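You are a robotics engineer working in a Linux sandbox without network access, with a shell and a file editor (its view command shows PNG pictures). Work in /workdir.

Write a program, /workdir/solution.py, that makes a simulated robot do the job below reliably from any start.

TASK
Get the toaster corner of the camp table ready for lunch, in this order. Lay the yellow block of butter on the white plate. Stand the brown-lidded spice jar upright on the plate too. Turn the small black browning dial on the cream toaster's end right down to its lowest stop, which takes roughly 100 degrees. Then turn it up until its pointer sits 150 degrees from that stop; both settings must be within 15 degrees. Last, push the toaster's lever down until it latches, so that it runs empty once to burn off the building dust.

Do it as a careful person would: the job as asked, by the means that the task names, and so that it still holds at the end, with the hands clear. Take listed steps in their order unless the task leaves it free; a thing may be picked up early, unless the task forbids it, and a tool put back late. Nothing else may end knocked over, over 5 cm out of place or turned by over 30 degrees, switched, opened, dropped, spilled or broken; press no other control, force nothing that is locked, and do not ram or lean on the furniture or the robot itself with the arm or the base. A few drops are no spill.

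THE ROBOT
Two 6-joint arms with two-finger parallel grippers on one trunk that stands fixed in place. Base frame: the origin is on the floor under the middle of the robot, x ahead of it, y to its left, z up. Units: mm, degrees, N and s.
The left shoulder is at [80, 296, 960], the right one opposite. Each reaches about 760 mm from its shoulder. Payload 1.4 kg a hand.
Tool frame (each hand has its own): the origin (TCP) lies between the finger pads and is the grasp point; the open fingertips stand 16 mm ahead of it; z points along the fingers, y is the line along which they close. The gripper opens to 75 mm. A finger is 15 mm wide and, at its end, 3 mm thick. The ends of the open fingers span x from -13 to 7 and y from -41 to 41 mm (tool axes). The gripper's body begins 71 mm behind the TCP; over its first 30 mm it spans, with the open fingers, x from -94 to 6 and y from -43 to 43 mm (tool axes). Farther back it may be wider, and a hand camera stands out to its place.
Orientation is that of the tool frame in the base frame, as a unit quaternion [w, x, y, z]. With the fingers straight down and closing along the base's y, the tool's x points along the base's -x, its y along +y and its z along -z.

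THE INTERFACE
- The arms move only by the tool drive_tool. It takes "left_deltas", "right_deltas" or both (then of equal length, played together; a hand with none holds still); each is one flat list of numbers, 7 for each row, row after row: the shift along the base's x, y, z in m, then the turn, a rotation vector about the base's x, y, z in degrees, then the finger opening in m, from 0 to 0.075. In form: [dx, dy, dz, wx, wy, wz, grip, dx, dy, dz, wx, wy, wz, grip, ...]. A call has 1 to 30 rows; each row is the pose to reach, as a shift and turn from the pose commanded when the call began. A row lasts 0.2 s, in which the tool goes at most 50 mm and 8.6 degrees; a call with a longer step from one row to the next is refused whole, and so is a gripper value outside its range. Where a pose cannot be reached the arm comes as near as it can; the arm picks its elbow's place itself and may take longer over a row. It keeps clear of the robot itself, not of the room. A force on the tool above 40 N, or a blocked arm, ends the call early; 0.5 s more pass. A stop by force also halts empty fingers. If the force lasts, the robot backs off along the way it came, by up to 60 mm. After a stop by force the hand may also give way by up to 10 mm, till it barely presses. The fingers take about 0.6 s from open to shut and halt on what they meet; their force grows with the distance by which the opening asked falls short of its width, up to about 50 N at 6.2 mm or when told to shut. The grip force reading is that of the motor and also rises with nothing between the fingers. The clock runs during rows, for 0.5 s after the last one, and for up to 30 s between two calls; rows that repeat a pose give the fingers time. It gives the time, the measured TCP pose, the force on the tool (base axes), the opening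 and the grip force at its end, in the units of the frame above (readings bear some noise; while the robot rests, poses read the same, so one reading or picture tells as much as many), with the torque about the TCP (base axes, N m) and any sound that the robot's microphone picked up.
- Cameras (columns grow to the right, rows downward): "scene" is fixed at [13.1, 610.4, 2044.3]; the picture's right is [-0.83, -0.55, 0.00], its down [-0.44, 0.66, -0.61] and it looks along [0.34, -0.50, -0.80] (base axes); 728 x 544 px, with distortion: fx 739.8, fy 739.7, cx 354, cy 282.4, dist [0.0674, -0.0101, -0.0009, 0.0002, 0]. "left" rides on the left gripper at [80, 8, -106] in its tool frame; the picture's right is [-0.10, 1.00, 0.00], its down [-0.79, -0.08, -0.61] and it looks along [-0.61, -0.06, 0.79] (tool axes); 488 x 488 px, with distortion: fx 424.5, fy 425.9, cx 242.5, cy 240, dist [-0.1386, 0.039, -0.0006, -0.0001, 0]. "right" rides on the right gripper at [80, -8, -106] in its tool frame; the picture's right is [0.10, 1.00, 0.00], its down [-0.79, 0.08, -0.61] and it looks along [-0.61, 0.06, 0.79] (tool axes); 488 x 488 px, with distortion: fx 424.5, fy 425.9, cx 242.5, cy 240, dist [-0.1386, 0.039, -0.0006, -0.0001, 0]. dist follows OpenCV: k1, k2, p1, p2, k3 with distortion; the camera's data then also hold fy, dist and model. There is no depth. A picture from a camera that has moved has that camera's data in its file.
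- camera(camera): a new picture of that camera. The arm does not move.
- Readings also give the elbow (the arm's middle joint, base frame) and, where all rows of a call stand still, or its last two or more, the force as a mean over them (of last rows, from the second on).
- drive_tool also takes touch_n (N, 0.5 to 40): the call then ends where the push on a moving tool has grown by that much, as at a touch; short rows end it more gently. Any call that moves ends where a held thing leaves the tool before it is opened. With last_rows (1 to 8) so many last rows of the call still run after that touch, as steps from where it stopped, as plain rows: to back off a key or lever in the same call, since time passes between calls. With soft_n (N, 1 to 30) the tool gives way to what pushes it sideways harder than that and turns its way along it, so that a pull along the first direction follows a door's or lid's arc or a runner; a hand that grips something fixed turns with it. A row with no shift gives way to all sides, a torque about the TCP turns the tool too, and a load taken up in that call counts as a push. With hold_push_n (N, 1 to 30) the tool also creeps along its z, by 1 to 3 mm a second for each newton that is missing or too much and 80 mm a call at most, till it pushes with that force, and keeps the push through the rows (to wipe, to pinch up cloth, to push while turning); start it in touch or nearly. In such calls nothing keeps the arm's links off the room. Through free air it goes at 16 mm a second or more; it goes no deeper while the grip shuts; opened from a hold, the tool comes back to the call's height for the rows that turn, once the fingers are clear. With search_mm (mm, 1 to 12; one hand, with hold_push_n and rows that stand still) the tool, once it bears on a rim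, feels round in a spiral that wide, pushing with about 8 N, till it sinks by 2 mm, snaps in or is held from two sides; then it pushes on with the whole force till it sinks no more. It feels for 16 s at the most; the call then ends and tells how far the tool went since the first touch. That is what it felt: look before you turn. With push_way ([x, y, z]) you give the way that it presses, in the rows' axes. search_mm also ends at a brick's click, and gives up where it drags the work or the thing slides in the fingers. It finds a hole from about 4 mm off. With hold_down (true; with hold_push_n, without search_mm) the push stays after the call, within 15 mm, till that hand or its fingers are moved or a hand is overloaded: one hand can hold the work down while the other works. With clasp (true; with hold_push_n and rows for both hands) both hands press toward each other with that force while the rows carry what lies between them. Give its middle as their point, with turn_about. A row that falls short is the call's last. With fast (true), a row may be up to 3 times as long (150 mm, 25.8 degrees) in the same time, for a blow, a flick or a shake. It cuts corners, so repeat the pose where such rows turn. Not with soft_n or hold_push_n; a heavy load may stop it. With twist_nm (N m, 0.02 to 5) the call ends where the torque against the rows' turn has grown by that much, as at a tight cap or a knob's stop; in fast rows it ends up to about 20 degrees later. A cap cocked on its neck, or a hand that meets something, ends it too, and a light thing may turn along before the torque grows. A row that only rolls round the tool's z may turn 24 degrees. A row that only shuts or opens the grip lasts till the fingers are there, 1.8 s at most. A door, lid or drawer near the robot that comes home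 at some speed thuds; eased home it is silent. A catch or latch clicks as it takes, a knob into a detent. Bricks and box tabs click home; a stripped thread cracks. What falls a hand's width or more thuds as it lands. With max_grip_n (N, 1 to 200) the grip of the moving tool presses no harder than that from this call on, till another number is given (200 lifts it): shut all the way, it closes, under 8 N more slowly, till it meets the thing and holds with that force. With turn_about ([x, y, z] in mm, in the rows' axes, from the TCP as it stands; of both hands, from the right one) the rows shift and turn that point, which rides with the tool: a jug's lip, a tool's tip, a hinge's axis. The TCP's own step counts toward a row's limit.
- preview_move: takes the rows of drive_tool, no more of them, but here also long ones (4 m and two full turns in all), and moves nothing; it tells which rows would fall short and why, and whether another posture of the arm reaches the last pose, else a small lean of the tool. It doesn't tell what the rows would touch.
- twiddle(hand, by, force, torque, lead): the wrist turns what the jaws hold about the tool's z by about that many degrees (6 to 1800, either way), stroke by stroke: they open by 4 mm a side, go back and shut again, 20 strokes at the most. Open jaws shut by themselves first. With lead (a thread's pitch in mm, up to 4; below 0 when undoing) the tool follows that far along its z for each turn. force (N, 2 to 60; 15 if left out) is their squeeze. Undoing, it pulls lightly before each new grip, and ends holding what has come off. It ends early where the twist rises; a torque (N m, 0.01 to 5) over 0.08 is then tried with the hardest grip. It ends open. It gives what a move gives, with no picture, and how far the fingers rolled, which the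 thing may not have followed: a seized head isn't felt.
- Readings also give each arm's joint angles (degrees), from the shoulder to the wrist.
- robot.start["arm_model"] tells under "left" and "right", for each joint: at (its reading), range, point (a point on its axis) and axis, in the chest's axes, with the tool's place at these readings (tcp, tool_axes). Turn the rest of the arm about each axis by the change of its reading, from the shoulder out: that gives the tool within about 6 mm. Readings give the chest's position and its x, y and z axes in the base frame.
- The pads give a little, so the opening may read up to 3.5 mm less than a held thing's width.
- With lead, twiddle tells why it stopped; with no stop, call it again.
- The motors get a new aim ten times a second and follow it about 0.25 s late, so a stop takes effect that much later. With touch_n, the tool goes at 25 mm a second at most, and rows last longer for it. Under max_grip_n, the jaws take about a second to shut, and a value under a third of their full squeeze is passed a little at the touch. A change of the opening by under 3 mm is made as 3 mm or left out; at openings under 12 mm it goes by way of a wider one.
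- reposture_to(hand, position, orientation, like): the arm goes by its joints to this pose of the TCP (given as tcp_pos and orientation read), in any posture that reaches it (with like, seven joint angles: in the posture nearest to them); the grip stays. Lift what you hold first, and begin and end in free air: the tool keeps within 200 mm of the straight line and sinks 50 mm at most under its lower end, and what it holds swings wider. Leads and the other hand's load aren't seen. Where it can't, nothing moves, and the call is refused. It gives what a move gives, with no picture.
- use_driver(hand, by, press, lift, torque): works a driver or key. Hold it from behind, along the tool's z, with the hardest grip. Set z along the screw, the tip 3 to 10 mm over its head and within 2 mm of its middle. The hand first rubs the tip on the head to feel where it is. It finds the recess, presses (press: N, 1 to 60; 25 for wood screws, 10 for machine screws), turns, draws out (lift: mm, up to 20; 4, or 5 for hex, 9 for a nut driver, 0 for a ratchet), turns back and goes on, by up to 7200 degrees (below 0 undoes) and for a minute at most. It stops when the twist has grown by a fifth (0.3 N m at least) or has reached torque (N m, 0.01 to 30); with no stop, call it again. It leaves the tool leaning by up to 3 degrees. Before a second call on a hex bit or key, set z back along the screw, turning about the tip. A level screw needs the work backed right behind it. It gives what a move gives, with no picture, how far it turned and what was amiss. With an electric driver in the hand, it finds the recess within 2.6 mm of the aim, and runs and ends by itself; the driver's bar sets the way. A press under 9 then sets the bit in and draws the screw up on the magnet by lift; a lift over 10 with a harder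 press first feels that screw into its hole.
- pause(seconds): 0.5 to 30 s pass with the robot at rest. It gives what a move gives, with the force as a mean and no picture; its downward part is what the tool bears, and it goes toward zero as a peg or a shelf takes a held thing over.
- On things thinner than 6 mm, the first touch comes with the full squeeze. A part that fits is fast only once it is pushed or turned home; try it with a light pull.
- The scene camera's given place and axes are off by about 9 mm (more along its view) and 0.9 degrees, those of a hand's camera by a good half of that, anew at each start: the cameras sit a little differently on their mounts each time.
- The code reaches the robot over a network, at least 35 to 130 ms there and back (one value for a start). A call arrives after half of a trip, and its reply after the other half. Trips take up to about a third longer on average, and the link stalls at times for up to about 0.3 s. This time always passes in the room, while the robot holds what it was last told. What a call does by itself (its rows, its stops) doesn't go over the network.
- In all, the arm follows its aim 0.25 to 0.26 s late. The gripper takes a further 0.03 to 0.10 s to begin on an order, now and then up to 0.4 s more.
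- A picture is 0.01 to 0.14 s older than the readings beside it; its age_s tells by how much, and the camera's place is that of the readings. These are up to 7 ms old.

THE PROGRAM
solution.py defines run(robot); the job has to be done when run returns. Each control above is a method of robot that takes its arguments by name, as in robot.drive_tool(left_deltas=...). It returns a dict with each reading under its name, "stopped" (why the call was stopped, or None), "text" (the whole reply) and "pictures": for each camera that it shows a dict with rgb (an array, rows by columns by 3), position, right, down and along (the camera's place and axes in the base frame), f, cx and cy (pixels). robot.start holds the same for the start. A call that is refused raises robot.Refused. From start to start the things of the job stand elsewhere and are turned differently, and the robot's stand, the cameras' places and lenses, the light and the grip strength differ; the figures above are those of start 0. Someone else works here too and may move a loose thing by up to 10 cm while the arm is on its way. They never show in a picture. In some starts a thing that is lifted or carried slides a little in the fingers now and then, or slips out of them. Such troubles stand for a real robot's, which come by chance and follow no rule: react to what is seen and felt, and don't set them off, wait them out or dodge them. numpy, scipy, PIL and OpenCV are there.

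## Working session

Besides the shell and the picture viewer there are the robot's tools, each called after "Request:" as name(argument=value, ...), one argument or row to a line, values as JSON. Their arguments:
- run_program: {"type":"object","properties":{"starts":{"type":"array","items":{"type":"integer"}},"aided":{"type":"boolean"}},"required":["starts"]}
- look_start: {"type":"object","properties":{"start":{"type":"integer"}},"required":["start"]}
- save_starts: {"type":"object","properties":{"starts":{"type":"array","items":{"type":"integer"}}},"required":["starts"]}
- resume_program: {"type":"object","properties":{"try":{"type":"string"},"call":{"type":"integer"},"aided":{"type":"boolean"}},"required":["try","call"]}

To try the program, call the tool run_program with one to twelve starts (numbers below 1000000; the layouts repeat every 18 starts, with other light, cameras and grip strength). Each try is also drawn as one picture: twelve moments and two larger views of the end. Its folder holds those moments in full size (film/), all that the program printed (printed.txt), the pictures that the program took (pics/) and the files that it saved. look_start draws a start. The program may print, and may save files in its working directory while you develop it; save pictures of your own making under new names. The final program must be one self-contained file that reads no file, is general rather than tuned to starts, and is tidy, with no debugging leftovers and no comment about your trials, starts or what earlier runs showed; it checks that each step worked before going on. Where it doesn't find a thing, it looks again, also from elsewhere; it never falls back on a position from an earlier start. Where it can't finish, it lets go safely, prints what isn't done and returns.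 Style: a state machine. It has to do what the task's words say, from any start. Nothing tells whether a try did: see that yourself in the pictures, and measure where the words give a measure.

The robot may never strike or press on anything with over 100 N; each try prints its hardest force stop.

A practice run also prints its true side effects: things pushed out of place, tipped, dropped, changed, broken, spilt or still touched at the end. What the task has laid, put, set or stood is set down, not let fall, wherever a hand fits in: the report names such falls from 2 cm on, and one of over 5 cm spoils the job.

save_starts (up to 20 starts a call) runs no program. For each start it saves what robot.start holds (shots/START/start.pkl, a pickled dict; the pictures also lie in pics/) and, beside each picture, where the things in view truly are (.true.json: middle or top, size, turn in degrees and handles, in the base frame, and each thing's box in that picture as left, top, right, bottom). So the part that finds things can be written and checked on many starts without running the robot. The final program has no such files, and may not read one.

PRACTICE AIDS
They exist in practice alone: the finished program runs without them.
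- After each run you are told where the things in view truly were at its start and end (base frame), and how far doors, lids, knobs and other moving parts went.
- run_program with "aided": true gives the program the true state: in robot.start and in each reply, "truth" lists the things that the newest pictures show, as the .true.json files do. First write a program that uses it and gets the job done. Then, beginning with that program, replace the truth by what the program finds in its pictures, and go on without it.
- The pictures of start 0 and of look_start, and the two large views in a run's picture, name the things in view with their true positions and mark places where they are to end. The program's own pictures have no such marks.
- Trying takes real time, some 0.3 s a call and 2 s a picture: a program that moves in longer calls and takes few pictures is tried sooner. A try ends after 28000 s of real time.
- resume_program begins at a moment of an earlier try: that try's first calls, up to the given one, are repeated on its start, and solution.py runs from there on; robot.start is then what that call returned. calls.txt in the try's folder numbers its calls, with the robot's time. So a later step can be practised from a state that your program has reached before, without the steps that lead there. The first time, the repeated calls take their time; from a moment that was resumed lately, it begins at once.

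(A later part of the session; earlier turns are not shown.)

```bash
cd /workdir; for s in 1064 1029 1034 1053 1056; do echo == $s; grep -A9 "== PRESS_LEVER" runs/057_start$s/notes.txt | cut -c1-230 | grep -v "^--" | awk '{print}' | sed 's/dq \[[^]]*\]//' | head -34; done
```

```text
== 1064
[22] == PRESS_LEVER
[23]  l t63 n3 at [ 626.   59. 1057.] off [-0.8 -0.7  5.3  0.   0.   0. ]  strain [-0.2  0.2  0.5 -0.6  0.1 -0. ] F [ 8. -5.  3.] gap 0.0 42.2
[24]  l t64 n3 at [ 630.   58. 1054.] off [ 3.6 -1.5  8.4 -1.  -2.1  0.1]  strain [-0.2  0.6  0.1  1.8 -0.1  0.1] F [11. -6.  5.] gap 0.0 41.4
[25]  l t66 n3 at [ 631.   59. 1052.] off [ 4.2 -1.2 10.6 -1.2 -2.   0.3]  strain [-0.1  0.7  0.6  3.4 -0.2 -0.1] F [ 2. -2.  5.] gap 0.0 41.2
[26]  l t67 n3 at [ 629.   58. 1048.] off [ 2.5 -1.9  7.9 -0.7 -1.6  0.1]  strain [-0.2  0.8  0.8  4.8 -0.4 -0. ] F [ 4. -3.  5.] gap 0.0 42.0
[27]  l t68 n3 at [ 629.   60. 1043.] off [ 2.2  0.2  6.9 -0.8 -1.   0.4]  strain [-0.1  0.9  1.5  5.1 -0.7 -0.4] F [ 1. -2.  4.] gap 0.0 42.0
[28]  l t69 n3 at [ 628.   57. 1040.] off [ 1.5 -2.9  8.5 -0.7 -1.6 -0.3]  strain [-0.2  1.4  1.2  6.9 -0.6 -0.1] F [ 5. -4.  8.] gap 0.0 41.8
[29]  l t76 n30 at [ 636.   59. 1052.] off [ 9.8 -1.2 36.1 -3.3 -5.6  0.9]  strain [ 0.2  1.4  0.6  4.4 -0.4 -0.4] F [ 9. -6.  4.] gap 0.0 41.6
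[30]  l t77 n3 at [ 623.   59. 1054.] off [-3.3 -0.6 -8.2  1.4  1.7 -0.3]  strain [-0.1  0.8  1.2  2.5 -0.5  0. ] F [2. 0. 3.] gap 0.0 41.9
[31]  l t80 n10 at [ 554.   59. 1090.] off [ 0.8 -0.3 -1.8  0.1 -0.   0.1]  strain [-0.  -0.2 -0.1  0.3 -0.1  0. ] F [ 7. -4.  2.] gap 0.0 41.7
[46] == PRESS_LEVER
[47]  l t117 n3 at [ 629.   60. 1055.] off [ 2.  -0.4  2.5 -0.4 -0.8  0.2]  strain [ 0.   0.  -0.1  1.1 -0.   0. ] F [ 7. -4.  3.] gap 0.0 41.0
[48]  l t119 n3 at [ 628.   58. 1054.] off [ 1.5 -1.5 11.6 -0.8 -1.5 -0.1]  strain [-0.   0.5  0.5  1.8 -0.   0. ] F [ 8. -4.  4.] gap 0.0 41.9
[49]  l t120 n3 at [ 630.   59. 1052.] off [ 3.5 -0.7 10.2 -0.8 -1.9  0.3]  strain [-0.   0.7  0.8  3.3 -0.4  0.1] F [ 1. -1.  4.] gap 0.0 41.7
[50]  l t121 n3 at [ 630.   59. 1049.] off [ 3.  -1.1  8.7 -1.2 -1.6  0.2]  strain [ 0.   1.   1.   4.7 -0.5 -0.2] F [ 0. -1.  5.] gap 0.0 41.6
[51]  l t122 n3 at [ 628.   57. 1042.] off [ 1.3 -2.5  5.  -0.4 -1.3 -0.2]  strain [-0.2  1.3  0.4  6.4 -0.6  0.1] F [10. -4.  8.] gap 0.0 42.2
[52]  l t129 n30 at [ 628.   61. 1011.] off [ 1.2  1.  -5.2 -0.1  0.7  0.2]  strain [ 0.2 -0.6  0.6 -0.6  0.4 -0.4] F [ 6. -3. -2.] gap 0.0 41.6
[53]  l t130 n4 at [ 626.   60. 1061.] off [-0.5 -0.2 -1.5  0.  -0.5  0.1]  strain [ 0.1 -0.  -1.2  1.1  0.1 -0.2] F [-4.  2. -3.] gap 0.0 41.8
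[54]  l t133 n10 at [ 556.   60. 1094.] off [ 0.6  0.4 -1.7  0.2  0.1 -0.3]  strain [ 0.1 -0.  -0.3  0.3  0.3  0.3] F [ 8. -6.  3.] gap 0.0 42.0
[54] == PARK
== 1029
[25] == PRESS_LEVER
[26]  l t62 n2 at [ 713.   52. 1056.] off [ 2.1 -2.9  5.1 -0.4 -1.2 -0.1]  strain [-0.1 -0.2  0.8  0.9 -0.1  0. ] F [ 8. -3.  3.] gap 0.0 33.3
[27]  l t64 n3 at [ 712.   55. 1055.] off [ 1.3  0.4 11.1 -0.8 -1.9  0.1]  strain [ 0.   0.6  0.2  2.9 -0.1 -0. ] F [ 8. -3.  4.] gap 0.0 32.7
[28]  l t65 n3 at [ 710.   52. 1054.] off [-0.6 -2.1 11.2 -0.3 -1.2 -0.3]  strain [-0.2  1.2  0.7  3.  -0.1  0.2] F [0. 0. 1.] gap 0.0 32.9
[29]  l t66 n3 at [ 712.   56. 1053.] off [ 1.4  1.1 10.7 -0.7 -1.4  0.1]  strain [-0.   1.7  0.9  3.8  0.   0. ] F [-5.  2.  3.] gap 0.0 32.6
[30]  l t67 n3 at [ 712.   54. 1049.] off [ 1.6 -0.7  8.2 -0.4 -1.7  0.1]  strain [-0.1  2.1  0.6  5.5 -0.3  0.2] F [-10.   4.   2.] gap 0.0 32.9
[31]  l t74 n30 at [ 716.   53. 1054.] off [ 5.4 -1.2 39.  -2.5 -5.3  0.1]  strain [ 0.2  1.6  1.4  3.2  0.1 -0.4] F [ 5. -2.  2.] gap 0.0 33.1
[32]  l t75 n2 at [ 710.   54. 1054.] off [-0.5 -0.9 -6.9  0.8  0.5 -0.1]  strain [ 0.1  1.3  1.   3.2 -0.2  0.2] F [-8.  3.  0.] gap 0.0 33.0
[33]  l t78 n10 at [ 641.   73. 1082.] off [ 0.3  0.1 -2.7  0.4  0.5 -0.4]  strain [ 0.1 -0.3  0.4 -0.7  0.5  0.3] F [ 7. -2.  2.] gap 0.0 33.2
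[33] == PARK
[48] == PRESS_LEVER
[49]  l t112 n3 at [ 715.   53. 1057.] off [ 2.7 -2.5  5.1 -0.4 -1.  -0.1]  strain [-0.1  0.3  0.1  1.1 -0.   0.2] F [10. -3.  2.] gap 0.0 35.3
[50]  l t113 n3 at [ 715.   55. 1057.] off [ 3.1  0.2 11.4 -0.8 -1.7 -0. ]  strain [0.1 0.5 0.9 2.  0.2 0.1] F [10. -4.  5.] gap 0.0 35.1
[51]  l t114 n3 at [ 713.   54. 1055.] off [ 0.7 -0.8 10.9 -0.5 -1.7  0.2]  strain [-0.1  1.3  0.4  3.5 -0.1  0.1] F [ 8. -3.  4.] gap 0.0 34.8
[52]  l t115 n3 at [ 714.   56. 1054.] off [ 1.8  1.1 10.5 -0.5 -1.7 -0.1]  strain [ 0.1  2.1 -0.1  5.   0.2  0.3] F [-10.   4.   1.] gap 0.0 35.1
[53]  l t116 n3 at [ 713.   54. 1053.] off [ 0.9 -1.4 11.3 -0.6 -1.4  0.2]  strain [-0.   2.5  0.4  5.6 -0.1  0.1] F [-4.  2.  4.] gap 0.0 35.1
[54]  l t123 n30 at [ 714.   56. 1011.] off [ 1.8  0.9 -4.6  0.3  0.8 -0. ]  strain [ 0.2 -0.1  0.3 -0.5  0.2  0.3] F [-5.  2. -3.] gap 0.0 33.9
[55]  l t124 n4 at [ 713.   54. 1065.] off [ 0.5 -0.9  3.   0.  -0.6  0.1]  strain [ 0.  -0.   0.3 -0.1 -0.1  0.4] F [-11.   5.  -4.] gap 0.0 34.9
[56]  l t127 n10 at [ 646.   78. 1096.] off [-0.3 -0.1 -4.   0.1  0.4 -0.1]  strain [ 0.  -0.1 -0.4  0.1  0.1  0. ] F [ 8. -2.  2.] gap 0.0 34.9
[56] == PARK
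== 1034
[25] == PRESS_LEVER
[26]  l t64 n2 at [ 635.   67. 1060.] off [ 2.8  0.4  7.1 -0.4 -1.4  0.3]  strain [ 0.1 -0.   0.5  0.9 -0.2  0. ] F [ 6. -3.  3.] gap 0.0 43.9
[27]  l t66 n3 at [ 635.   63. 1059.] off [ 2.8 -3.2 10.7 -1.1 -2.1 -0.3]  strain [-0.   0.4  0.4  2.9  0.1  0. ] F [1. 0. 1.] gap 0.0 43.5
[28]  l t67 n3 at [ 635.   66. 1058.] off [ 3.6 -0.3 11.1 -0.9 -2.1  0.3]  strain [ 0.   0.8  0.3  4.8 -0.2 -0.1] F [ 4. -2.  6.] gap 0.0 43.8
[29]  l t68 n3 at [ 633.   65. 1055.] off [ 1.2 -1.8  9.3 -0.5 -1.2 -0.3]  strain [-0.   1.1  0.9  5.3  0.1  0.1] F [ 3. -0.  6.] gap 0.0 43.6
[30]  l t69 n3 at [ 635.   67. 1051.] off [ 3.3  0.7  7.9 -0.7 -1.6  0.4]  strain [ 0.1  1.4  0.9  6.8 -0.2 -0. ] F [ 7. -3.  6.] gap 0.0 43.9
[31]  l t76 n30 at [ 640.   61. 1057.] off [ 8.  -5.3 40.2 -2.8 -6.5 -0.2]  strain [-0.1  1.4  1.   4.6  0.1  0.2] F [-3.  2. -2.] gap 0.0 43.9
[32]  l t77 n3 at [ 630.   69. 1057.] off [-1.3  2.3 -5.7  0.3  1.1  0.2]  strain [ 0.   1.3  0.7  3.9  0.1 -0.1] F [-9.  4.  1.] gap 0.0 43.7
[33]  l t80 n10 at [ 566.   86. 1099.] off [ 1.1  0.8 -1.8  0.3  0.1 -0.4]  strain [ 0.2 -0.2 -0.1  0.2  0.5  0.5] F [ 6. -2.  2.] gap 0.0 44.3
[33] == PARK
[48] == PRESS_LEVER
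[49]  l t114 n3 at [ 635.   65. 1060.] off [ 2.5 -1.4  6.1 -0.5 -1.1  0.1]  strain [ 0.1  0.3 -0.3  1.2  0.1 -0.1] F [ 8. -3.  4.] gap 0.0 43.2
[50]  l t115 n3 at [ 635.   65. 1059.] off [ 3.  -0.9 10.8 -0.9 -1.7 -0. ]  strain [ 0.2  0.6  0.3  2.2  0.3 -0.1] F [-3.  1.  0.] gap 0.0 43.4
[51]  l t117 n3 at [ 635.   65. 1058.] off [ 2.9 -1.4 11.  -0.6 -2.   0.2]  strain [ 0.1  1.   0.6  3.6 -0.1  0. ] F [ 5. -3.  6.] gap 0.0 43.6
[52]  l t118 n3 at [ 635.   65. 1055.] off [ 3.2 -0.9  9.8 -0.9 -1.7 -0.1]  strain [0.2 1.3 0.9 4.9 0.1 0. ] F [-1.  0.  4.] gap 0.0 43.7
[53]  l t119 n3 at [ 634.   64. 1051.] off [ 1.8 -2.3  7.5 -0.5 -1.  -0.1]  strain [0.1 1.2 1.8 5.2 0.2 0. ] F [ 2. -2.  6.] gap 0.0 43.3
[54]  l t126 n30 at [ 642.   64. 1056.] off [ 9.8 -2.  37.9 -2.2 -5.6  0.7]  strain [ 0.1  1.3  1.5  3.2 -0.6 -0.1] F [-9.  6. -3.] gap 0.0 43.7
[55]  l t127 n3 at [ 633.   66. 1057.] off [ 0.9 -0.2 -6.3  0.   0.4 -0.4]  strain [0.3 1.2 0.6 3.9 0.  0.1] F [-8.  4.  0.] gap 0.0 43.8
[56]  l t130 n11 at [ 570.   82. 1100.] off [ 1.  -0.7 -2.  -0.1  0.3 -0.1]  strain [ 0.  -0.4  0.3 -0.1  0.2 -0.1] F [ 7. -4.  3.] gap 0.0 43.7
[56] == PARK
[71] == PRESS_LEVER
[72]  l t166 n3 at [ 633.   62. 1061.] off [ 1.5 -3.   7.8 -0.9 -1.7 -0.2]  strain [-0.2  0.7 -0.4  2.  -0.1  0. ] F [ 6. -3.  3.] gap 0.0 42.0
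[73]  l t167 n3 at [ 634.   66. 1059.] off [ 2.7  0.8 10.1 -0.8 -1.4  0.1]  strain [-0.   1.   0.1  2.7  0.  -0. ] F [-2.  0.  2.] gap 0.0 42.1
[74]  l t168 n3 at [ 635.   64. 1058.] off [ 3.1 -1.3 11.4 -0.7 -2.   0.2]  strain [-0.1  1.3  0.5  4.1 -0.3  0.1] F [ 2. -1.  5.] gap 0.0 42.3
[75]  l t170 n3 at [ 633.   64. 1056.] off [ 1.5 -1.1  9.3 -0.7 -1.1 -0.3]  strain [-0.   1.6  1.1  4.6  0.1  0.1] F [-8.  4.  0.] gap 0.0 42.3
[76]  l t171 n3 at [ 635.   65. 1052.] off [ 3.3 -0.1  8.7 -0.6 -1.7  0.5]  strain [-0.1  1.8  1.3  5.9 -0.5  0. ] F [-1.  0.  5.] gap 0.0 41.6
[77]  l t177 n30 at [ 630.   65. 1005.] off [ -1.5   0.  -11.9   0.6   1.6  -0.3]  strain [ 0.  -0.6  0.1 -0.9  0.4 -0. ] F [ 0. -0. -3.] gap 0.0 42.3
[78]  l t179 n4 at [ 632.   65. 1070.] off [ 1.  -0.8  7.1 -0.3 -1.3  0.1]  strain [-0.1 -0.2 -0.1  0.2  0.   0.1] F [-11.   6.  -4.] gap 0.0 42.2
[79]  l t182 n10 at [ 566.   75. 1108.] off [ 1.6 -1.  -1.9  0.1  0.2 -0.1]  strain [ 0.  -0.5  0.5 -0.2  0.1  0. ] F [ 6. -3.  1.] gap 0.0 42.0
[79] == PARK
== 1053
[24] == PRESS_LEVER
[25]  r t69 n3 at [ 583.  -34. 1058.] off [ 0.9  2.2  4.   0.3 -0.3  0.1]  strain [-0.1 -0.2  0.6 -0.3 -0.  -0. ] F [6. 4. 3.] gap 0.0 38.9
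[26]  r t70 n3 at [ 587.  -36. 1056.] off [ 4.1  0.6 10.7  1.2 -2.2 -0.2]  strain [ 0.1  0.5  0.2  1.9 -0.2  0.1] F [6. 4. 4.] gap 0.0 38.4
[27]  r t71 n3 at [ 585.  -34. 1055.] off [ 2.4  2.6 10.8  1.2 -1.6 -0.1]  strain [-0.   0.9  0.8  3.  -0.3 -0.2] F [-4. -3.  1.] gap 0.0 38.6
[28]  r t73 n3 at [ 585.  -35. 1053.] off [ 2.8  1.3  9.4  0.9 -1.5 -0.2]  strain [-0.   1.2  1.2  4.  -0.4 -0.2] F [-4. -2.  3.] gap 0.0 39.2
[29]  r t74 n3 at [ 584.  -36. 1049.] off [ 1.4  0.1  8.3  0.5 -1.  -0.1]  strain [-0.   1.5  1.7  4.3 -0.6 -0.1] F [4. 2. 7.] gap 0.0 38.7
[30]  r t75 n3 at [ 586.  -35. 1045.] off [ 3.4  1.7  7.9  0.9 -1.6 -0.2]  strain [-0.   1.8  1.8  5.8 -0.8 -0.1] F [-1.  0.  5.] gap 0.0 38.7
[31] TROUBLE in follow the right arm was stopped: stopped in row 20 (right hand): the force on the tool passed its limit at 40 N (the readings are from after the stop); the commanded pose is now the measured one
[31] TROUBLE in press_lever the right arm was stopped: stopped in row 20 (right hand): the force on the tool passed its limit at 40 N (the readings are from after the stop); the commanded pose is now the measured one
[31] == RECOVER
== 1056
[25] == PRESS_LEVER
[26]  l t66 n3 at [ 680.   77. 1055.] off [ 1.6 -0.1  4.7 -0.2 -0.7 -0.1]  strain [ 0.  -0.1  0.9 -0.   0.1 -0.1] F [ 7. -3.  2.] gap 0.0 40.0
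[27]  l t67 n3 at [ 680.   75. 1054.] off [ 1.5 -1.7 11.3 -0.9 -2.3  0.1]  strain [-0.1  0.4  0.4  2.4 -0.2  0.1] F [ 8. -3.  3.] gap 0.0 40.4
[28]  l t68 n3 at [ 679.   78. 1053.] off [ 1.3  0.6 11.1 -0.8 -1.2 -0.1]  strain [ 0.   0.9  0.9  2.8  0.1 -0.1] F [ 3. -2.  4.] gap 0.0 39.5
[29]  l t69 n3 at [ 679.   76. 1050.] off [ 0.7 -0.8  8.8 -0.5 -1.5  0.2]  strain [-0.1  1.3  0.8  4.1 -0.2 -0. ] F [ 2. -1.  5.] gap 0.0 40.0
[30]  l t71 n3 at [ 679.   78. 1047.] off [ 1.2  0.9  8.6 -0.5 -1.1  0.2]  strain [ 0.   1.7  1.   4.7 -0.3 -0. ] F [-2.  1.  5.] gap 0.0 40.1
[31]  l t72 n3 at [ 679.   74. 1041.] off [ 0.6 -3.2  6.3 -0.7 -1.  -0.3]  strain [-0.1  1.8  1.3  5.5 -0.1 -0.2] F [-8.  4.  3.] gap 0.0 40.1
[32]  l t78 n30 at [ 678.   80. 1006.] off [-0.5  3.  -8.6  1.   0.7  0.3]  strain [ 0.1 -0.3 -0.3 -0.2 -0.4  0.3] F [ 6. -3. -2.] gap 0.0 40.3
[33]  l t80 n4 at [ 679.   75. 1065.] off [ 0.5 -2.4  4.9 -0.8 -0.8 -0.4]  strain [ 0.  -0.2 -0.3  0.6  0.1 -0. ] F [-6.  4. -2.] gap 0.0 40.1
[34]  l t83 n10 at [ 605.   80. 1087.] off [-0.1 -0.1 -3.2  0.3  0.3 -0.1]  strain [-0.  -0.2 -0.2 -0.  -0.   0.2] F [ 9. -4.  3.] gap 0.0 39.8
```

```bash
cd /workdir; cat dev/t_stiff.py; echo; cat dev/t_stiff2.py; ls runs/057_start1064; sed -n 1,300p src/40_plan.py | grep -n "def plan_push" -A32
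```

```text
exec(open('/workdir/dev/common.py').read())
def jac(side,q):
    return forward(side,q).step_to(forward(side,q+0.01*np.eye(6)))/0.01     # rows: joints; mm/deg, deg/deg
rows=[];presses=[]
for f in sorted(glob.glob('/workdir/runs/*/log.pkl')):
    run=f.split('/')[-2]
    if int(run[:3])<44: continue
    L=pickle.load(open(f,'rb')); N=open(f.replace('log.pkl','notes.txt')).read().split('\n')
    starts=[int(l[1:l.index(']')]) for l in N if '== PRESS_LEVER' in l]
    def rec(e):
        r=e['reply']; h=e['arm']; side=SIDES[h]; w,x,y,z=r[h+'_orientation']
        q=solve(side,Pose(r[h+'_tcp_pos'],Rotation.from_quat([x,y,z,w]).as_matrix()))[0]
        return dict(side=side,q=q,aim=e['aim'],slack=e['slack'],want=e['want'],F=np.array(r[h+'_wrist_force']),T=np.array(r[h+'_ft_torque']),error=e['error'])
    for e in L:
        if 'aim' in e: rows.append(rec(e))
    for s in starts:
        k=s; seq=[rec(L[s-1])]
        while k<len(L) and L[k]['call']=='drive_tool':
            h='left' if 'left_deltas' in L[k]['kw'] else 'right'
            if len(L[k]['kw'][h+'_deltas'])==210: break
            if 'aim' in L[k]: seq.append(rec(L[k]))
            k+=1
        nxt=[l for l in N if l.startswith('[') and int(l[1:l.index(']')])>k and ('come up again' in l or '== PRESS' in l)]
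        presses.append(dict(run=run,seq=seq,stroke=np.reshape(L[k]['kw'][h+'_deltas'],(-1,7)),stopped=L[k]['reply']['stopped'],after=np.array(L[k]['reply'][h+'_tcp_pos']),again=bool(nxt),n=starts.index(s)))
pickle.dump((rows,presses),open('/tmp/stiff.pkl','wb'))
tau=[];st=[]
for r in rows:
    J=jac(r['side'],r['q']); tau.append((J[:,:3]@r['F'])*57.296/1000+J[:,3:]@r['T']); st.append(r['aim']-r['q'])
tau=np.array(tau); st=np.array(st); np.set_printoptions(precision=3)
for j in range(6):
    A=np.c_[st[:,j],np.ones(len(st))]; c=np.linalg.lstsq(A,tau[:,j],rcond=None)[0]
    print(j+1,'Nm/deg, offset',c,'resid',(tau[:,j]-A@c).std().round(3),'corr',np.corrcoef(st[:,j],tau[:,j])[0,1].round(2),'strain sd',st[:,j].std().round(2))
print(len(presses))

exec(open('/workdir/dev/common.py').read())
rows,presses=pickle.load(open('/tmp/stiff.pkl','rb'))
K=np.radians([80,80,80,10,10,10])
def tip(side,q): return forward(side,q)([[7,0,16]])[...,0,:]
def free_slide(side,aim,z,slack):
    q=aim.copy(); 
    for _ in range(12):
        J=(tip(side,q+0.01*np.eye(6))-tip(side,q))/0.01     # mm/deg
        d=J[:,2]*57.296/1000/K                              # deg per N upward
        F=(z-tip(side,q)[2]-J[:,2]@(aim-slack-q))/(J[:,2]@d)
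        q=aim-slack+F*d
    return tip(side,q),F
for p in presses:
    s=p['seq']; a=s[-1]; side=a['side']; t0=tip(side,s[0]['q']); t1=tip(side,a['q'])
    top,F1=free_slide(side,a['aim'],t1[2],a['slack'])
    r=p['stroke'][21]; aim=solve(side,forward(side,a['aim']).nudged(np.r_[r[:3]*1000,r[3:6]]))[0]
    w=tip(side,a['want']); zb=t0[2]-10-76
    bot,F2=free_slide(side,aim,zb,a['slack'])
    print(p['run'][4:],p['n'],'lr'[side>0],'depth %4.0f'%(t0[2]-10-t1[2]),'tip-spot',(t1-w)[:2],'free top',(top-w)[:2],'F %.1f'%F1,'| free bottom',(bot-w)[:2],'F %.1f'%F2,'again' if p['again'] else '','STOP' if p['stopped'] else '')
calls.txt
film
film.png
log.pkl
notes.txt
pics
printed.txt
solution.py
start.pkl
245:def plan_push(arms, world):
246-    """The arm, its pose for a look at the toaster's end and that with its fingertips on the lever, or None."""
247-    toaster = world[TOASTER]
248-    heading, pitch = lattice(span(40, 5), np.arange(5, 41, 2.5)).T
249-    R = pointing(heading, pitch)
250-    hands = toaster * Pose(LEVER_SPOT - R @ FINGERTIP[0], R)
251-    forearm = WRIST_TO_TCP.shifted(WRIST_LINK * Z)
252-    looks = hands.shifted(8 * Z) * forearm.inverse() * Pose(R=about(Y, 20.0)) * forearm
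253-    ways = hands[:, None].shifted(np.outer(np.linspace(-LEVER_TRAVEL, 8, 5), Z))
254-    ratings = np.array([np.minimum(arm.rate(ways, without(world, LEVER), 0.0, tips=False).min(1),
255-                                   arm.rate(looks, world, doubt=5.0)) for arm in arms])
256-    which, best = np.unravel_index((ratings - 0.1 * abs(heading) + 0.2 * pitch).argmax(), ratings.shape)
257-    return (arms[which], looks[best], hands[best]) if ratings[which, best] > 0 else None
258-
```

```bash
cd /workdir; dev/build.sh; wc -l solution.py; awk 'length>120{print FILENAME": "FNR": "length}' solution.py; grep -n "open(\|pickle\|truth\|imwrite\|\.save\|TODO\|debug\|start [0-9]\|trial" solution.py; python3 -m pyflakes solution.py 2>&1 | head; cp solution.py /tmp/cand2.py; cat src/20_vision.py src/40_plan.py
```

```text
1504 solution.py
python3.13: No module named pyflakes
# ---------------------------------------------------------------------------- seeing

ROUGHLY = (30, 30, 10, 0.7, 0.7, 15)    # how far a fit may shift and turn a thing that lies on the table


def sample(image, pixels):
    """The image's values at rows of sub-pixel places; nan outside it."""
    return cv2.remap(image, np.asarray(pixels, np.float32), None, cv2.INTER_LINEAR,
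                     borderMode=cv2.BORDER_CONSTANT, borderValue=np.nan)


def camera_of(picture):
    u, _, vt = np.linalg.svd(np.c_[picture["right"], picture["down"], picture["along"]])
    return Pose(picture["position"], u @ vt)


class View:
    """One picture, seen from a camera pose and balanced on a given white or else on the table top."""

    def __init__(self, picture, camera, white=None):
        self.camera = camera
        self.focal = np.array([picture["f"], picture.get("fy", picture["f"])])
        self.centre = np.array([picture["cx"], picture["cy"]])
        self.lens = picture.get("dist", np.zeros(5))
        rgb = cv2.GaussianBlur(np.asarray(picture["rgb"], np.float32), (0, 0), 0.7)
        self.white = self._table_colour(rgb) if white is None else white
        self.rgb = rgb / self.white
        self.hidden = np.zeros(rgb.shape[:2], np.uint8)
        self.screens = {}   # things that may hide the one sought, with their poses in its frame
        self.grazing = False

    def can_place(self, thing):
        """Whether it tells where such a thing lies; a grazing view misleads about the small ones."""
        return not (self.grazing and thing.grips)

    def project(self, points):
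        q = (points - self.camera.p) @ self.camera.R
        depth = np.maximum(q[..., 2], 1.0)
        x, y = q[..., 0] / depth, q[..., 1] / depth
        r2 = np.minimum(x * x + y * y, 1.5)
        k1, k2, p1, p2, k3 = self.lens
        gain = 1 + r2 * (k1 + r2 * (k2 + r2 * k3))
        return np.stack([x * gain + 2 * p1 * x * y + p2 * (r2 + 2 * x * x),
                         y * gain + 2 * p2 * x * y + p1 * (r2 + 2 * y * y)], -1) * self.focal + self.centre

    def _table_colour(self, rgb):
        spots = self.project(lattice(np.arange(380, 900, 6), np.arange(-270, 270, 6), [TABLE_Z]))
        spots = spots[((spots > 0) & (spots < np.array(rgb.shape[1::-1]) - 1)).all(1)].astype(int)
        for colours in (rgb[spots[:, 1], spots[:, 0]], rgb[::4, ::4].reshape(-1, 3)):
            pale = colours[(colours.min(1) > 0.62 * colours.max(1)) & (colours.mean(1) > 90)]
            if len(pale) > 300:
                level = pale.mean(1, keepdims=True)
                return np.median(pale / level, axis=0) * np.median(level)
        return np.full(3, 170, np.float32)

    def hide(self, bodies):
        """Leaves what lies behind these convex bodies out of all fits."""
        for points in bodies:
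            hull = cv2.convexHull(self.project(points).astype(np.int32))
            cv2.fillConvexPoly(self.hidden, hull, 1)
            cv2.polylines(self.hidden, [hull], True, 1, 5)

    @cached_property
    def colours(self):
        r, g, b = cv2.split(self.rgb)
        return {"bright": (r + g + b) / 3, "dark": -(r + g + b) / 3, "brown": 1.6 * (r - g - 0.15 * b),
                "yellow": (g - b - abs(r - g)) / (np.maximum(r, g) + 0.15)}

    def colour(self, name):
        return np.where(self.hidden, np.nan, self.colours[name]).astype(np.float32)

    def outline(self, model, pose, spacing):
        """Unscreened points along the model's silhouette, in its own frame, and their normals in the picture."""
        points, tangents = [], []
        for part in model.parts:
            pixels = self.project(pose(part))
            first = cv2.convexHull(pixels.astype(np.float32), returnPoints=False)[:, 0]
            second = np.roll(first, -1)
            marks = np.r_[0, np.cumsum(norm(pixels[second] - pixels[first], axis=1) + 1e-6)]
            count = int(np.clip(marks[-1] / spacing, 16, 600 / spacing))
            places = np.interp((np.arange(count) + 0.5) * marks[-1] / count, marks, np.arange(len(marks)))
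            side = places.astype(int)
            tangents.append(part[second[side]] - part[first[side]])
            points.append(part[first[side]] + tangents[-1] * (places - side)[:, None])
        points, tangents = np.vstack(points), np.vstack(tangents)
        rays = points + np.multiply.outer(np.linspace(0.08, 0.7, 16), pose.inverse()([self.camera.p]) - points)
        clear = distance_to(self.screens, rays).min(0) > 4
        points, tangents = points[clear], tangents[clear]
        run = self.project(pose(points + 0.01 * tangents)) - self.project(pose(points))
        return points, run[:, ::-1] * [1, -1] / (norm(run, axis=1, keepdims=True) + 1e-9)

    def search(self, model, places, turns):
        """The pose, of all places and turns, whose outline shows the most contrast."""
        image, best, best_score = self.colour(model.colour), None, 0.0
        for R in turns:
            points, normals = self.outline(model, Pose(np.median(places, axis=0), R), 8.0)
            outward = model.margin * normals @ self.camera.R.T[:2]
            inside, outside = (sample(image, self.project(places[:, None] + points @ R.T + way * outward))
                               for way in (-1, 1))
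            scores = np.nan_to_num(np.clip((inside - outside) / model.contrast, -1, 1.3)).mean(1)
            if scores.max() > best_score:
                best, best_score = Pose(places[scores.argmax()], R), scores.max()
        return best

    def edges(self, model, pose, reach):
        """Outline points in sight, their normals, and how far out the nearest clear edge lies (nan: none)."""
        points, normals = self.outline(model, pose, 3.0)
        offsets = span(reach + 2, 0.5)
        rays = self.project(pose(points))[:, None] + normals[:, None] * offsets[:, None]
        profiles = sample(self.colour(model.colour), rays)
        in_sight = np.isfinite(profiles).all(1)
        steps, offsets = (profiles[:, :-6] - profiles[:, 6:])[in_sight], offsets[3:-3]
        crests = (steps[:, 1:-1] >= np.maximum(steps[:, :-2], steps[:, 2:])) * steps[:, 1:-1]
        peak = 1 + (crests * (1 - 0.5 * (offsets[1:-1] / reach) ** 2)).argmax(1)
        before, at, after = (steps[np.arange(len(steps)), peak + k] for k in (-1, 0, 1))
        clear = (at > 0.4 * model.contrast) & (at >= before) & (at >= after)
        distance = offsets[peak] + 0.25 * (before - after) / np.minimum(before - 2 * at + after, -1e-6)
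        return points[in_sight], normals[in_sight], np.where(clear, distance, np.nan)

    def fit(self, model, prior, leeway, pull=1.5):
        """Draws the outline onto the edges; leeway is how far each of six freedoms may stray from prior."""
        scale = self.focal[0] / norm(prior.p - self.camera.p)
        stiffness, step = (1.5 / np.array(leeway, float)) ** 2, np.zeros(6)
        for reach in np.round(np.linspace(max(pull * model.margin * scale, 4), 3, 6)):
            points, normals, distance = self.edges(model, prior.nudged(step), reach)
            clear = np.isfinite(distance)
            points, normals = points[clear], normals[clear]
            targets = self.project(prior.nudged(step)(points)) + normals * distance[clear, None]
            for _ in range(3):
                probes = prior.nudged(step + 0.01 * np.eye(7, 6, -1))
                offs = ((self.project(probes(points)) - targets) * normals).sum(-1)
                slopes = (offs[1:] - offs[0]) / 0.01
                weighted = slopes / (1 + (3 * offs[0] / reach) ** 2)
                step -= np.linalg.solve(weighted @ slopes.T + np.diag(stiffness), weighted @ offs[0] + stiffness * step)
        return prior.nudged(step)

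    def match(self, model, pose):
        """The share of the outline that is in sight, and the share of that which lies on edges."""
        distance = self.edges(model, pose, 3.0)[2]
        return len(distance) / len(self.outline(model, pose, 3.0)[0]), (abs(distance) < 1.5).sum() / (len(distance) + 1)

    def confirm(self, model, rough, leeway, in_sight):
        """The model's fitted pose, or None unless enough of its outline is in sight and lies on edges."""
        wide, narrow = (self.fit(model, rough, leeway, pull) for pull in (1.5, 0.4))   # a glint can draw the wide fit
        pose = narrow if self.match(model, narrow)[1] > self.match(model, wide)[1] + 0.1 else wide
        seen, matched = self.match(model, pose)
        needed = np.interp(norm(pose.p - self.camera.p), (200, 400), model.agreement) + 0.3 * (1 - seen)
        return pose if seen >= in_sight and matched >= needed else None

    def find_near(self, model, expected, reach, leeway=ROUGHLY, yaws=(0,), depth=0.0):
        """Looks for the model near where it is expected: within reach across the view, and depth along it."""
        across = span(reach, max(0.7 * model.margin, reach / 25))
        places = expected.p + lattice(across, across, span(depth, 15)) @ self.camera.R.T
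        rough = self.search(model, places, about(Z, yaws) @ expected.R)
        return rough and self.confirm(model, rough, leeway, 0.35)

    def find_among(self, places, thing, leeway=ROUGHLY):
        """Looks for a thing at all these places; its pose is as the fit gives it, not set on the table."""
        if thing.grips:
            tint = cv2.dilate(np.nan_to_num(self.colour(thing.model.colour), nan=1.0), np.ones((7, 7)))
            places = places[sample(tint, self.project(places + thing.model.middle)[None])[0] > thing.model.contrast]
        rough = self.search(thing.model, places, about(Z, thing.yaws)) if len(places) else None
        if rough and thing is FALLEN_JAR:
            rough, leeway = self.turned_to_body(rough), (*leeway[:5], 2)
        return rough and self.confirm(thing.model, rough, leeway, 0.7 if thing in JARS else 0.45)

    def tie(self, model, pose):
        """Moves the camera until it sees the model at this pose, and tells whether it does."""
        for reach in (70, 15):
            seen = self.find_near(model, pose, reach, (40, 40, 25, 4, 4, 1))
            if seen is None:
                return False
            self.camera = pose * seen.inverse() * self.camera
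        return True

    def turned_to_body(self, pose):
        """The fallen jar's pose turned about its lid until its glass body covers the most edges."""
        edges = cv2.morphologyEx(self.colours["bright"], cv2.MORPH_GRADIENT, np.ones((3, 3)))
        edges = cv2.morphologyEx(np.where(self.hidden, 0, edges.clip(0, 0.18)), cv2.MORPH_CLOSE, np.ones((5, 5)))
        edges = cv2.GaussianBlur(edges, (0, 0), 3 * self.focal[0] / norm(pose.p - self.camera.p))
        body = LYING(drum(2, [(height, 17) for height in range(2, 80, 6)], count=8))
        poses = Pose(pose.p, about(Z, np.arange(0, 360, 2)))
        return poses[np.nan_to_num(sample(edges, self.project(poses(body)))).mean(1).argmax()]

    def slid_to(self, height, model, pose):
        """The pose moved along the line of sight until it stands upright at this height."""
        ray = pose([model.middle])[0] - self.camera.p
        middle = self.camera.p + ray * (height + model.middle[2] - self.camera.p[2]) / ray[2]
        upright = about(Z, pose.yaw)
        return Pose(middle - upright @ model.middle, upright)

    def pointer(self, toaster):
        """The angle of the dial's white mark, clockwise from the top as seen from outside, or None."""
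        angles = np.arange(0, 360, 2.0)
        mark = lattice([-DIAL_DEPTH], (-0.5, 0, 0.5), np.arange(4.0, 9.0, 0.5))
        spots = (toaster * DIAL * Pose(R=about(X, angles)))(mark)
        levels = np.nan_to_num(sample(self.colour("bright"), self.project(spots))).mean(1)
        floor = np.median(levels)
        if levels.max() - floor < 0.15:
            return None
        near = abs(wrap(angles - angles[levels.argmax()])) < 25
        weights = near * np.maximum(levels - (levels.max() + floor) / 2, 0)
        return bearing(weights @ about(Z, angles)[..., 0])


# ---------------------------------------------------------------------------- planning

HOVER = 75.0            # how far back from a grip the hand stops to look
CARRY_HEIGHT = 42.0     # of a thing's foot above the table, to cross the plate's rim
TIP_GAP = 1.5           # between the fingertips and the case, at the dial
DIAL_OPENING = 38.0
LEVER_SPOT = np.array([-14.5, 30.0, 162.0])     # where the lever is pressed
BUTTER_OFFSET = 28.0    # from the middle of the plate, to leave room for the jar


def without(world, thing):
    return {other: pose for other, pose in world.items() if other is not thing}


@dataclass
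class Transfer:
    """Which arm takes a thing where, with what grip (the hand's pose in the thing's frame)."""
    arm: Arm
    thing: Thing
    grip: Pose
    goal: Pose
    rating: float               # the least room on the way, or reach to spare
    sequel: "Transfer" = None   # the second leg of a relay


def rating_of(plan):
    return plan.rating if plan else 0.0


def squared(thing, grips):
    """The grips once the closing fingers have turned a long thing square to themselves."""
    skew = 0.0 if thing is JAR else wrap(bearing(grips.R[..., 1]) - 90, 180)
    return Pose(grips.p, about(Z, -skew) @ grips.R)


def raised(thing, poses, height):
    """The poses with the thing's lowest point at this height above the table."""
    return poses.shifted((TABLE_Z + height - poses(thing.skin)[..., 2:].min(-2)) * Z)


def resting(plate, thing, pose):
    """The pose tilted about the thing's seen part, and raised or lowered, until it rests on the table or the plate."""
    pivot = pose([thing.model.middle])[0]
    tilts = lattice(span(24, 2), span(24, 2), [0])
    poses = Pose(pivot, turn(tilts)) * pose.shifted(-pivot)
    points = poses(thing.skin)
    ground = TABLE_Z + np.interp(norm(points[..., :2] - plate.p[:2], axis=-1), *PLATE_PROFILE)
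    lifts = (ground - points[..., 2]).max(-1)
    lowest = (points[..., 2].mean(-1) + lifts + 0.07 * norm(tilts, axis=1)).argmin()
    return poses[lowest].shifted(lifts[lowest] * Z)


def edge_risk(world, poses):
    """How much too near the table's front edge these places are for a thing that may topple."""
    return np.maximum(TABLE_EDGE + 150 - (world[TABLE].inverse() * poses).p[..., 0], 0)


def carry_way(arm, world, thing, grip, start, goal):
    """The best way for a held thing: its rating, a part that skims the table, and a raised part up to the goal."""
    rest = without(world, thing)

    def rate(way):
        room = distance_to(without(rest, TABLE), way(thing.skin)).min(-1)
        return np.minimum(arm.rate(way * grip, rest, thing.width), 1.5 * room)

    across = np.cross(Z, goal.p - start.p) / max(norm(goal.p - start.p), 1.0)
    best = -np.inf, None, None
    for aside in (0, 45, -45, 90, -90, 140, -140):
        way = line(start, start, start.nudged(start.step_to(goal) / 2).shifted(aside * across), goal, pace=25.0)
        low = raised(thing, way, thing.skim)
        room = np.minimum.accumulate(rate(low))
        count = (room > np.clip(room[0] - 2, 0, ROOM_GOOD + 4)).sum()
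        gate = max(count - 1, 0)
        floor = 0.0 if count else start(thing.skin)[:, 2].min() - TABLE_Z
        for height in (thing.skim, CARRY_HEIGHT, 70.0, 130.0):
            high = raised(thing, way[gate:], max(height, floor))
            rating = min(rate(high).min(), room[gate] if count else np.inf)
            rating -= 0.02 * abs(aside) + max(0.02 * height, 0.2 * (height - CARRY_HEIGHT))
            if thing is JAR and height > thing.skim:
                rating -= 0.06 * edge_risk(world, high[0])
            if rating > best[0]:
                best = rating, low[:count], high
            if rating > ROOM_GOOD:
                break
        if best[0] > ROOM_ENOUGH - 4:
            break
    return best


def rate_holds(arm, world, poses, grips):
    """For each pose of a thing and each grip, the room that the arm has on its way in."""
    hands = poses[..., None] * grips
    rating = arm.rate(hands, world)
    for back in np.linspace(0, HOVER, 4)[1:]:
        usable = rating > 0
        rating[usable] = np.minimum(rating[usable], arm.rate(hands[usable].backed(back), world, doubt=back / 15))
    return rating


def rate_transfer(plan, world):
    """The least room that a transfer and its sequel leave, from the way in to the way out."""
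    arm, thing, start = plan.arm, plan.thing, world[plan.thing]
    hold = squared(thing, plan.grip)
    rating = min(rate_holds(arm, world, start, plan.grip[None])[0],
                 rate_holds(arm, without(world, thing), plan.goal, hold[None])[0],
                 carry_way(arm, world, thing, hold, start * plan.grip * hold.inverse(), plan.goal)[0] + 4)
    return min(rating, rate_transfer(plan.sequel, {**world, thing: plan.goal})) if plan.sequel else rating


def plan_transfer(arms, world, thing, all_grips, goals, merits, plan_sequel=None):
    """The transfer to one of the goals that leaves the most room, or None; merits rank the goals."""
    if not len(merits):
        return None
    start, options = world[thing], []
    merits = merits - 0.03 * norm(start.step_to(goals)[:, 3:], axis=1)
    for arm in arms:
        pick = rate_holds(arm, world, start, all_grips)
        grips, pick = all_grips[pick > 0], pick[pick > 0]
        if len(pick):
            holds = squared(thing, grips)
            place = rate_holds(arm, without(world, thing), goals, holds)
            rating = np.minimum(pick, place)
            strays = norm(grips.p - thing.grips.p.min(0) * Z, axis=1) + 0.4 * norm(grips.step_to(holds), axis=1)
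            bonus = 0.1 * (pick + place) - 0.5 * strays - 3 * grips.R[:, 2, 2] + merits[:, None]
            for k, g in enumerate(np.where(rating > 0, rating + bonus, -np.inf).argmax(1)):
                if rating[k, g] > 0:
                    options.append((Transfer(arm, thing, grips[g], goals[k], rating[k, g]), bonus[k, g]))
    best, best_score = None, -np.inf
    for plan, bonus in sorted(options, key=lambda option: -option[0].rating - option[1])[:30]:
        needed = max(best_score - bonus, 0)
        if plan.rating > needed:
            plan.rating = rate_transfer(plan, world)
        if plan.rating > needed and plan_sequel:
            plan.sequel = plan_sequel({**world, thing: plan.goal})
            plan.rating = min(plan.rating, rating_of(plan.sequel))
        if plan.rating > needed:
            best, best_score = plan, plan.rating + bonus
            if plan.sequel and plan.rating > ROOM_GOOD + 2:
                break
    return best


def table_goals(world, thing, posture=Pose()):
    """Free poses for a thing on the table, and their merits."""
    x, y, yaw = lattice((-225, -180, -135, -90), range(-190, 111, 50), range(0, 360, 20)).T
    spots = world[TABLE] * Pose(np.c_[x, y, 0 * x], about(Z, yaw)) * posture
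    outlines = spots(thing.skin) * [1, 1, 0] + (TABLE_Z + 24) * Z
    spots = spots[distance_to(without(world, thing), outlines).min(-1) > 20]
    ways = norm(spots.p - world[thing].p, axis=1) + 2 * norm(spots.p - world[PLATE].p, axis=1)
    return spots, -0.015 * ways - (0.0 if thing is BUTTER else 0.06) * edge_risk(world, spots)


def proper_goals(world, thing):
    """Poses where a thing belongs, and their merits: in the plate's well, or for the fallen jar upright."""
    well = world[PLATE].p + WELL_HEIGHT * Z
    if thing is FALLEN_JAR:
        return table_goals(world, thing, LYING.inverse())
    if thing is JAR:
        return Pose(roomiest_spot(world)[0], about(Z, np.arange(0, 360, 15))), np.zeros(24)
    yaw, side = lattice(range(0, 360, 10), (-1, 1)).T
    turns = about(Z, yaw)
    away = side[:, None] * turns[..., 1]
    to_jar = world[JAR].p - well
    return Pose(well + BUTTER_OFFSET * away, turns), -4 * away @ to_jar / max(norm(to_jar), 1.0)


def plan_route(arms, world, thing, goals, merits):
    """A transfer to one of the goals, or to a spot on the table from where it goes on with more room, or None."""
    rest, grips = without(world, thing), thing.grips
    direct = plan_transfer(arms, world, thing, grips, goals, merits)
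    if rating_of(direct) > ROOM_GOOD:
        return direct
    spots, nearness = table_goals(world, thing)
    places = np.array([rate_holds(arm, rest, goals, squared(thing, grips)) for arm in arms])
    onward = np.max([np.minimum(rate_holds(arm, rest, spots, grips), place.max(0)).max(1)
                     for arm, place in zip(arms, places)], axis=0)
    needed = rating_of(direct) + 3
    good, within = onward > needed, places.max((0, 2)) > needed
    for first_grips in filter(None, (grips, thing.spare_grips)):
        relay = plan_transfer(arms, world, thing, first_grips, spots[good], (0.7 * onward + nearness)[good],
                              lambda world: plan_transfer(arms, world, thing, grips, goals[within], merits[within]))
        if max(rating_of(relay), rating_of(direct)) > 3:
            break
    return relay if rating_of(relay) > needed or not direct else direct


def plan_next(arms, world, thing):
    """The next transfer that gets a thing toward where it belongs, or None. It may take the jar out of the way."""
    goals = proper_goals(world, thing)
    plan = plan_route(arms, world, thing, *goals)
    if thing is not BUTTER or rating_of(plan) > ROOM_GOOD:
        return plan
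    needed = rating_of(plan) + 3
    unhindered = plan_route(arms, without(world, JAR), thing, *goals)
    if rating_of(unhindered) < needed:
        return plan
    spots, nearness = table_goals(world, JAR)
    ratings = {place: rate_transfer(unhindered, {**world, JAR: Pose(place)}) for place in set(map(tuple, spots.p))}
    rating = np.array([ratings[tuple(place)] for place in spots.p])
    clearing = plan_transfer(arms, world, JAR, JAR.grips, spots[rating > needed], (rating + nearness)[rating > needed])
    return clearing if rating_of(clearing) > needed else plan


def plan_look(arms, world, point):
    """An arm and a pose of its hand from which its camera looks down on a point."""
    heading, pitch = lattice(span(60, 15), range(45, 80, 10)).T
    hands = Pose(point, pointing(heading, pitch)) * Pose((35, 0, -150))
    ratings = np.array([arm.rate(hands, world) for arm in arms])
    which, best = np.unravel_index((ratings + 0.2 * pitch - 0.03 * abs(heading - 20)).argmax(), ratings.shape)
    return arms[which], hands[best]


def roomiest_spot(world):
    """The place in the plate's well that is farthest from the rim and, more so, from the butter, and how far."""
    offsets = lattice(span(56, 4), span(56, 4), [0])
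    spots = world[PLATE].p + WELL_HEIGHT * Z + offsets
    free = np.minimum(distance_to({BUTTER: world[BUTTER]}, spots + 15 * Z) - 9, WELL_RADIUS - norm(offsets, axis=1))
    return spots[free.argmax()], free.max()


def dial_hold(toaster, tilt, swing):
    """The hand at the dial, tilted off its axis and swung about it, the fingertips just short of the case."""
    R = pointing(0, tilt)
    hold = Pose((-TIP_GAP, 0, -4) - R @ FINGERTIP[2], R)
    return toaster * DIAL * Pose(R=about(X, swing)) * hold


def plan_strokes(arms, world):
    """The arm, the tilt and the range of swings that turn the dial farthest in one stroke, or None."""
    toaster, swings = world[TOASTER], span(90, 2.5)
    best, best_score = None, -np.inf
    for arm, tilt in product(arms, range(20, 56, 2)):
        hands = dial_hold(toaster, tilt, swings)
        rating = np.minimum(arm.rate(hands, world, DIAL_OPENING, tips=False), arm.solve(hands)[1] / 2)
        for room, merit in (0, -6), (2, 2), (4, 4), (6, 6), (8, 8), (11, 11):
            free = swings[rating > room]
            for run in np.split(free, np.flatnonzero(np.diff(free) > 3) + 1):
                score = np.interp(len(run), (6, 11, 19), (0, 20, 27)) + merit - 0.1 * tilt
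                if len(run) > 5 and score > best_score:
                    best, best_score = (arm, tilt, run[0], run[-1]), score
    return best


def plan_push(arms, world):
    """The arm, its pose for a look at the toaster's end and that with its fingertips on the lever, or None."""
    toaster = world[TOASTER]
    heading, pitch = lattice(span(40, 5), np.arange(5, 41, 2.5)).T
    R = pointing(heading, pitch)
    hands = toaster * Pose(LEVER_SPOT - R @ FINGERTIP[0], R)
    forearm = WRIST_TO_TCP.shifted(WRIST_LINK * Z)
    looks = hands.shifted(8 * Z) * forearm.inverse() * Pose(R=about(Y, 20.0)) * forearm
    ways = hands[:, None].shifted(np.outer(np.linspace(-LEVER_TRAVEL, 8, 5), Z))
    ratings = np.array([np.minimum(arm.rate(ways, without(world, LEVER), 0.0, tips=False).min(1),
                                   arm.rate(looks, world, doubt=5.0)) for arm in arms])
    which, best = np.unravel_index((ratings - 0.1 * abs(heading) + 0.2 * pitch).argmax(), ratings.shape)
    return (arms[which], looks[best], hands[best]) if ratings[which, best] > 0 else None
```

```bash
cd /workdir; python3 - <<'E'
import re,ast
s=open('solution.py').read()
print([s[:m.start()].count('\n')+1 for m in re.finditer(r'\n\n\n\n',s)])
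for m in re.finditer(r'\n# -----',s): print(repr(s[m.start()-6:m.start()+3]))
t=ast.parse(s)
names=[n.id for n in ast.walk(t) if isinstance(n,ast.Name)]+[n.attr for n in ast.walk(t) if isinstance(n,ast.Attribute)]
from collections import Counter
c=Counter(names)
defs=[n.name for n in ast.walk(t) if isinstance(n,(ast.FunctionDef,ast.ClassDef))]
print('unused defs',[d for d in defs if c[d]==0 and not d.startswith('__')])
print('once names',[k for k,v in c.items() if v==1 and k.isupper()])
for n in t.body:
    if isinstance(n,(ast.Import,ast.ImportFrom)):
        for a in n.names:
            if c[a.asname or a.name]==0: print('unused import',a.name)
E
md5sum solution.py
```

```text
[995]
'ation\n\n# '
'ding\n\n\n# '
'-1)]\n\n\n# '
' 0])\n\n\n# '
'path)\n\n# '
'one\n\n\n\n# '
unused defs ['orient', 'survey', 'inspect', 'choose', 'carry', 'replan', 'set_down', 'reach_dial', 'dial_down', 'dial_up', 'reach_lever', 'press_lever', 'check_lever']
once names ['INTER_LINEAR', 'BORDER_CONSTANT', 'MORPH_GRADIENT', 'MORPH_CLOSE', 'TM_CCORR']
98e1382961d913c6ebf3c55d7c3651d1  solution.py
```

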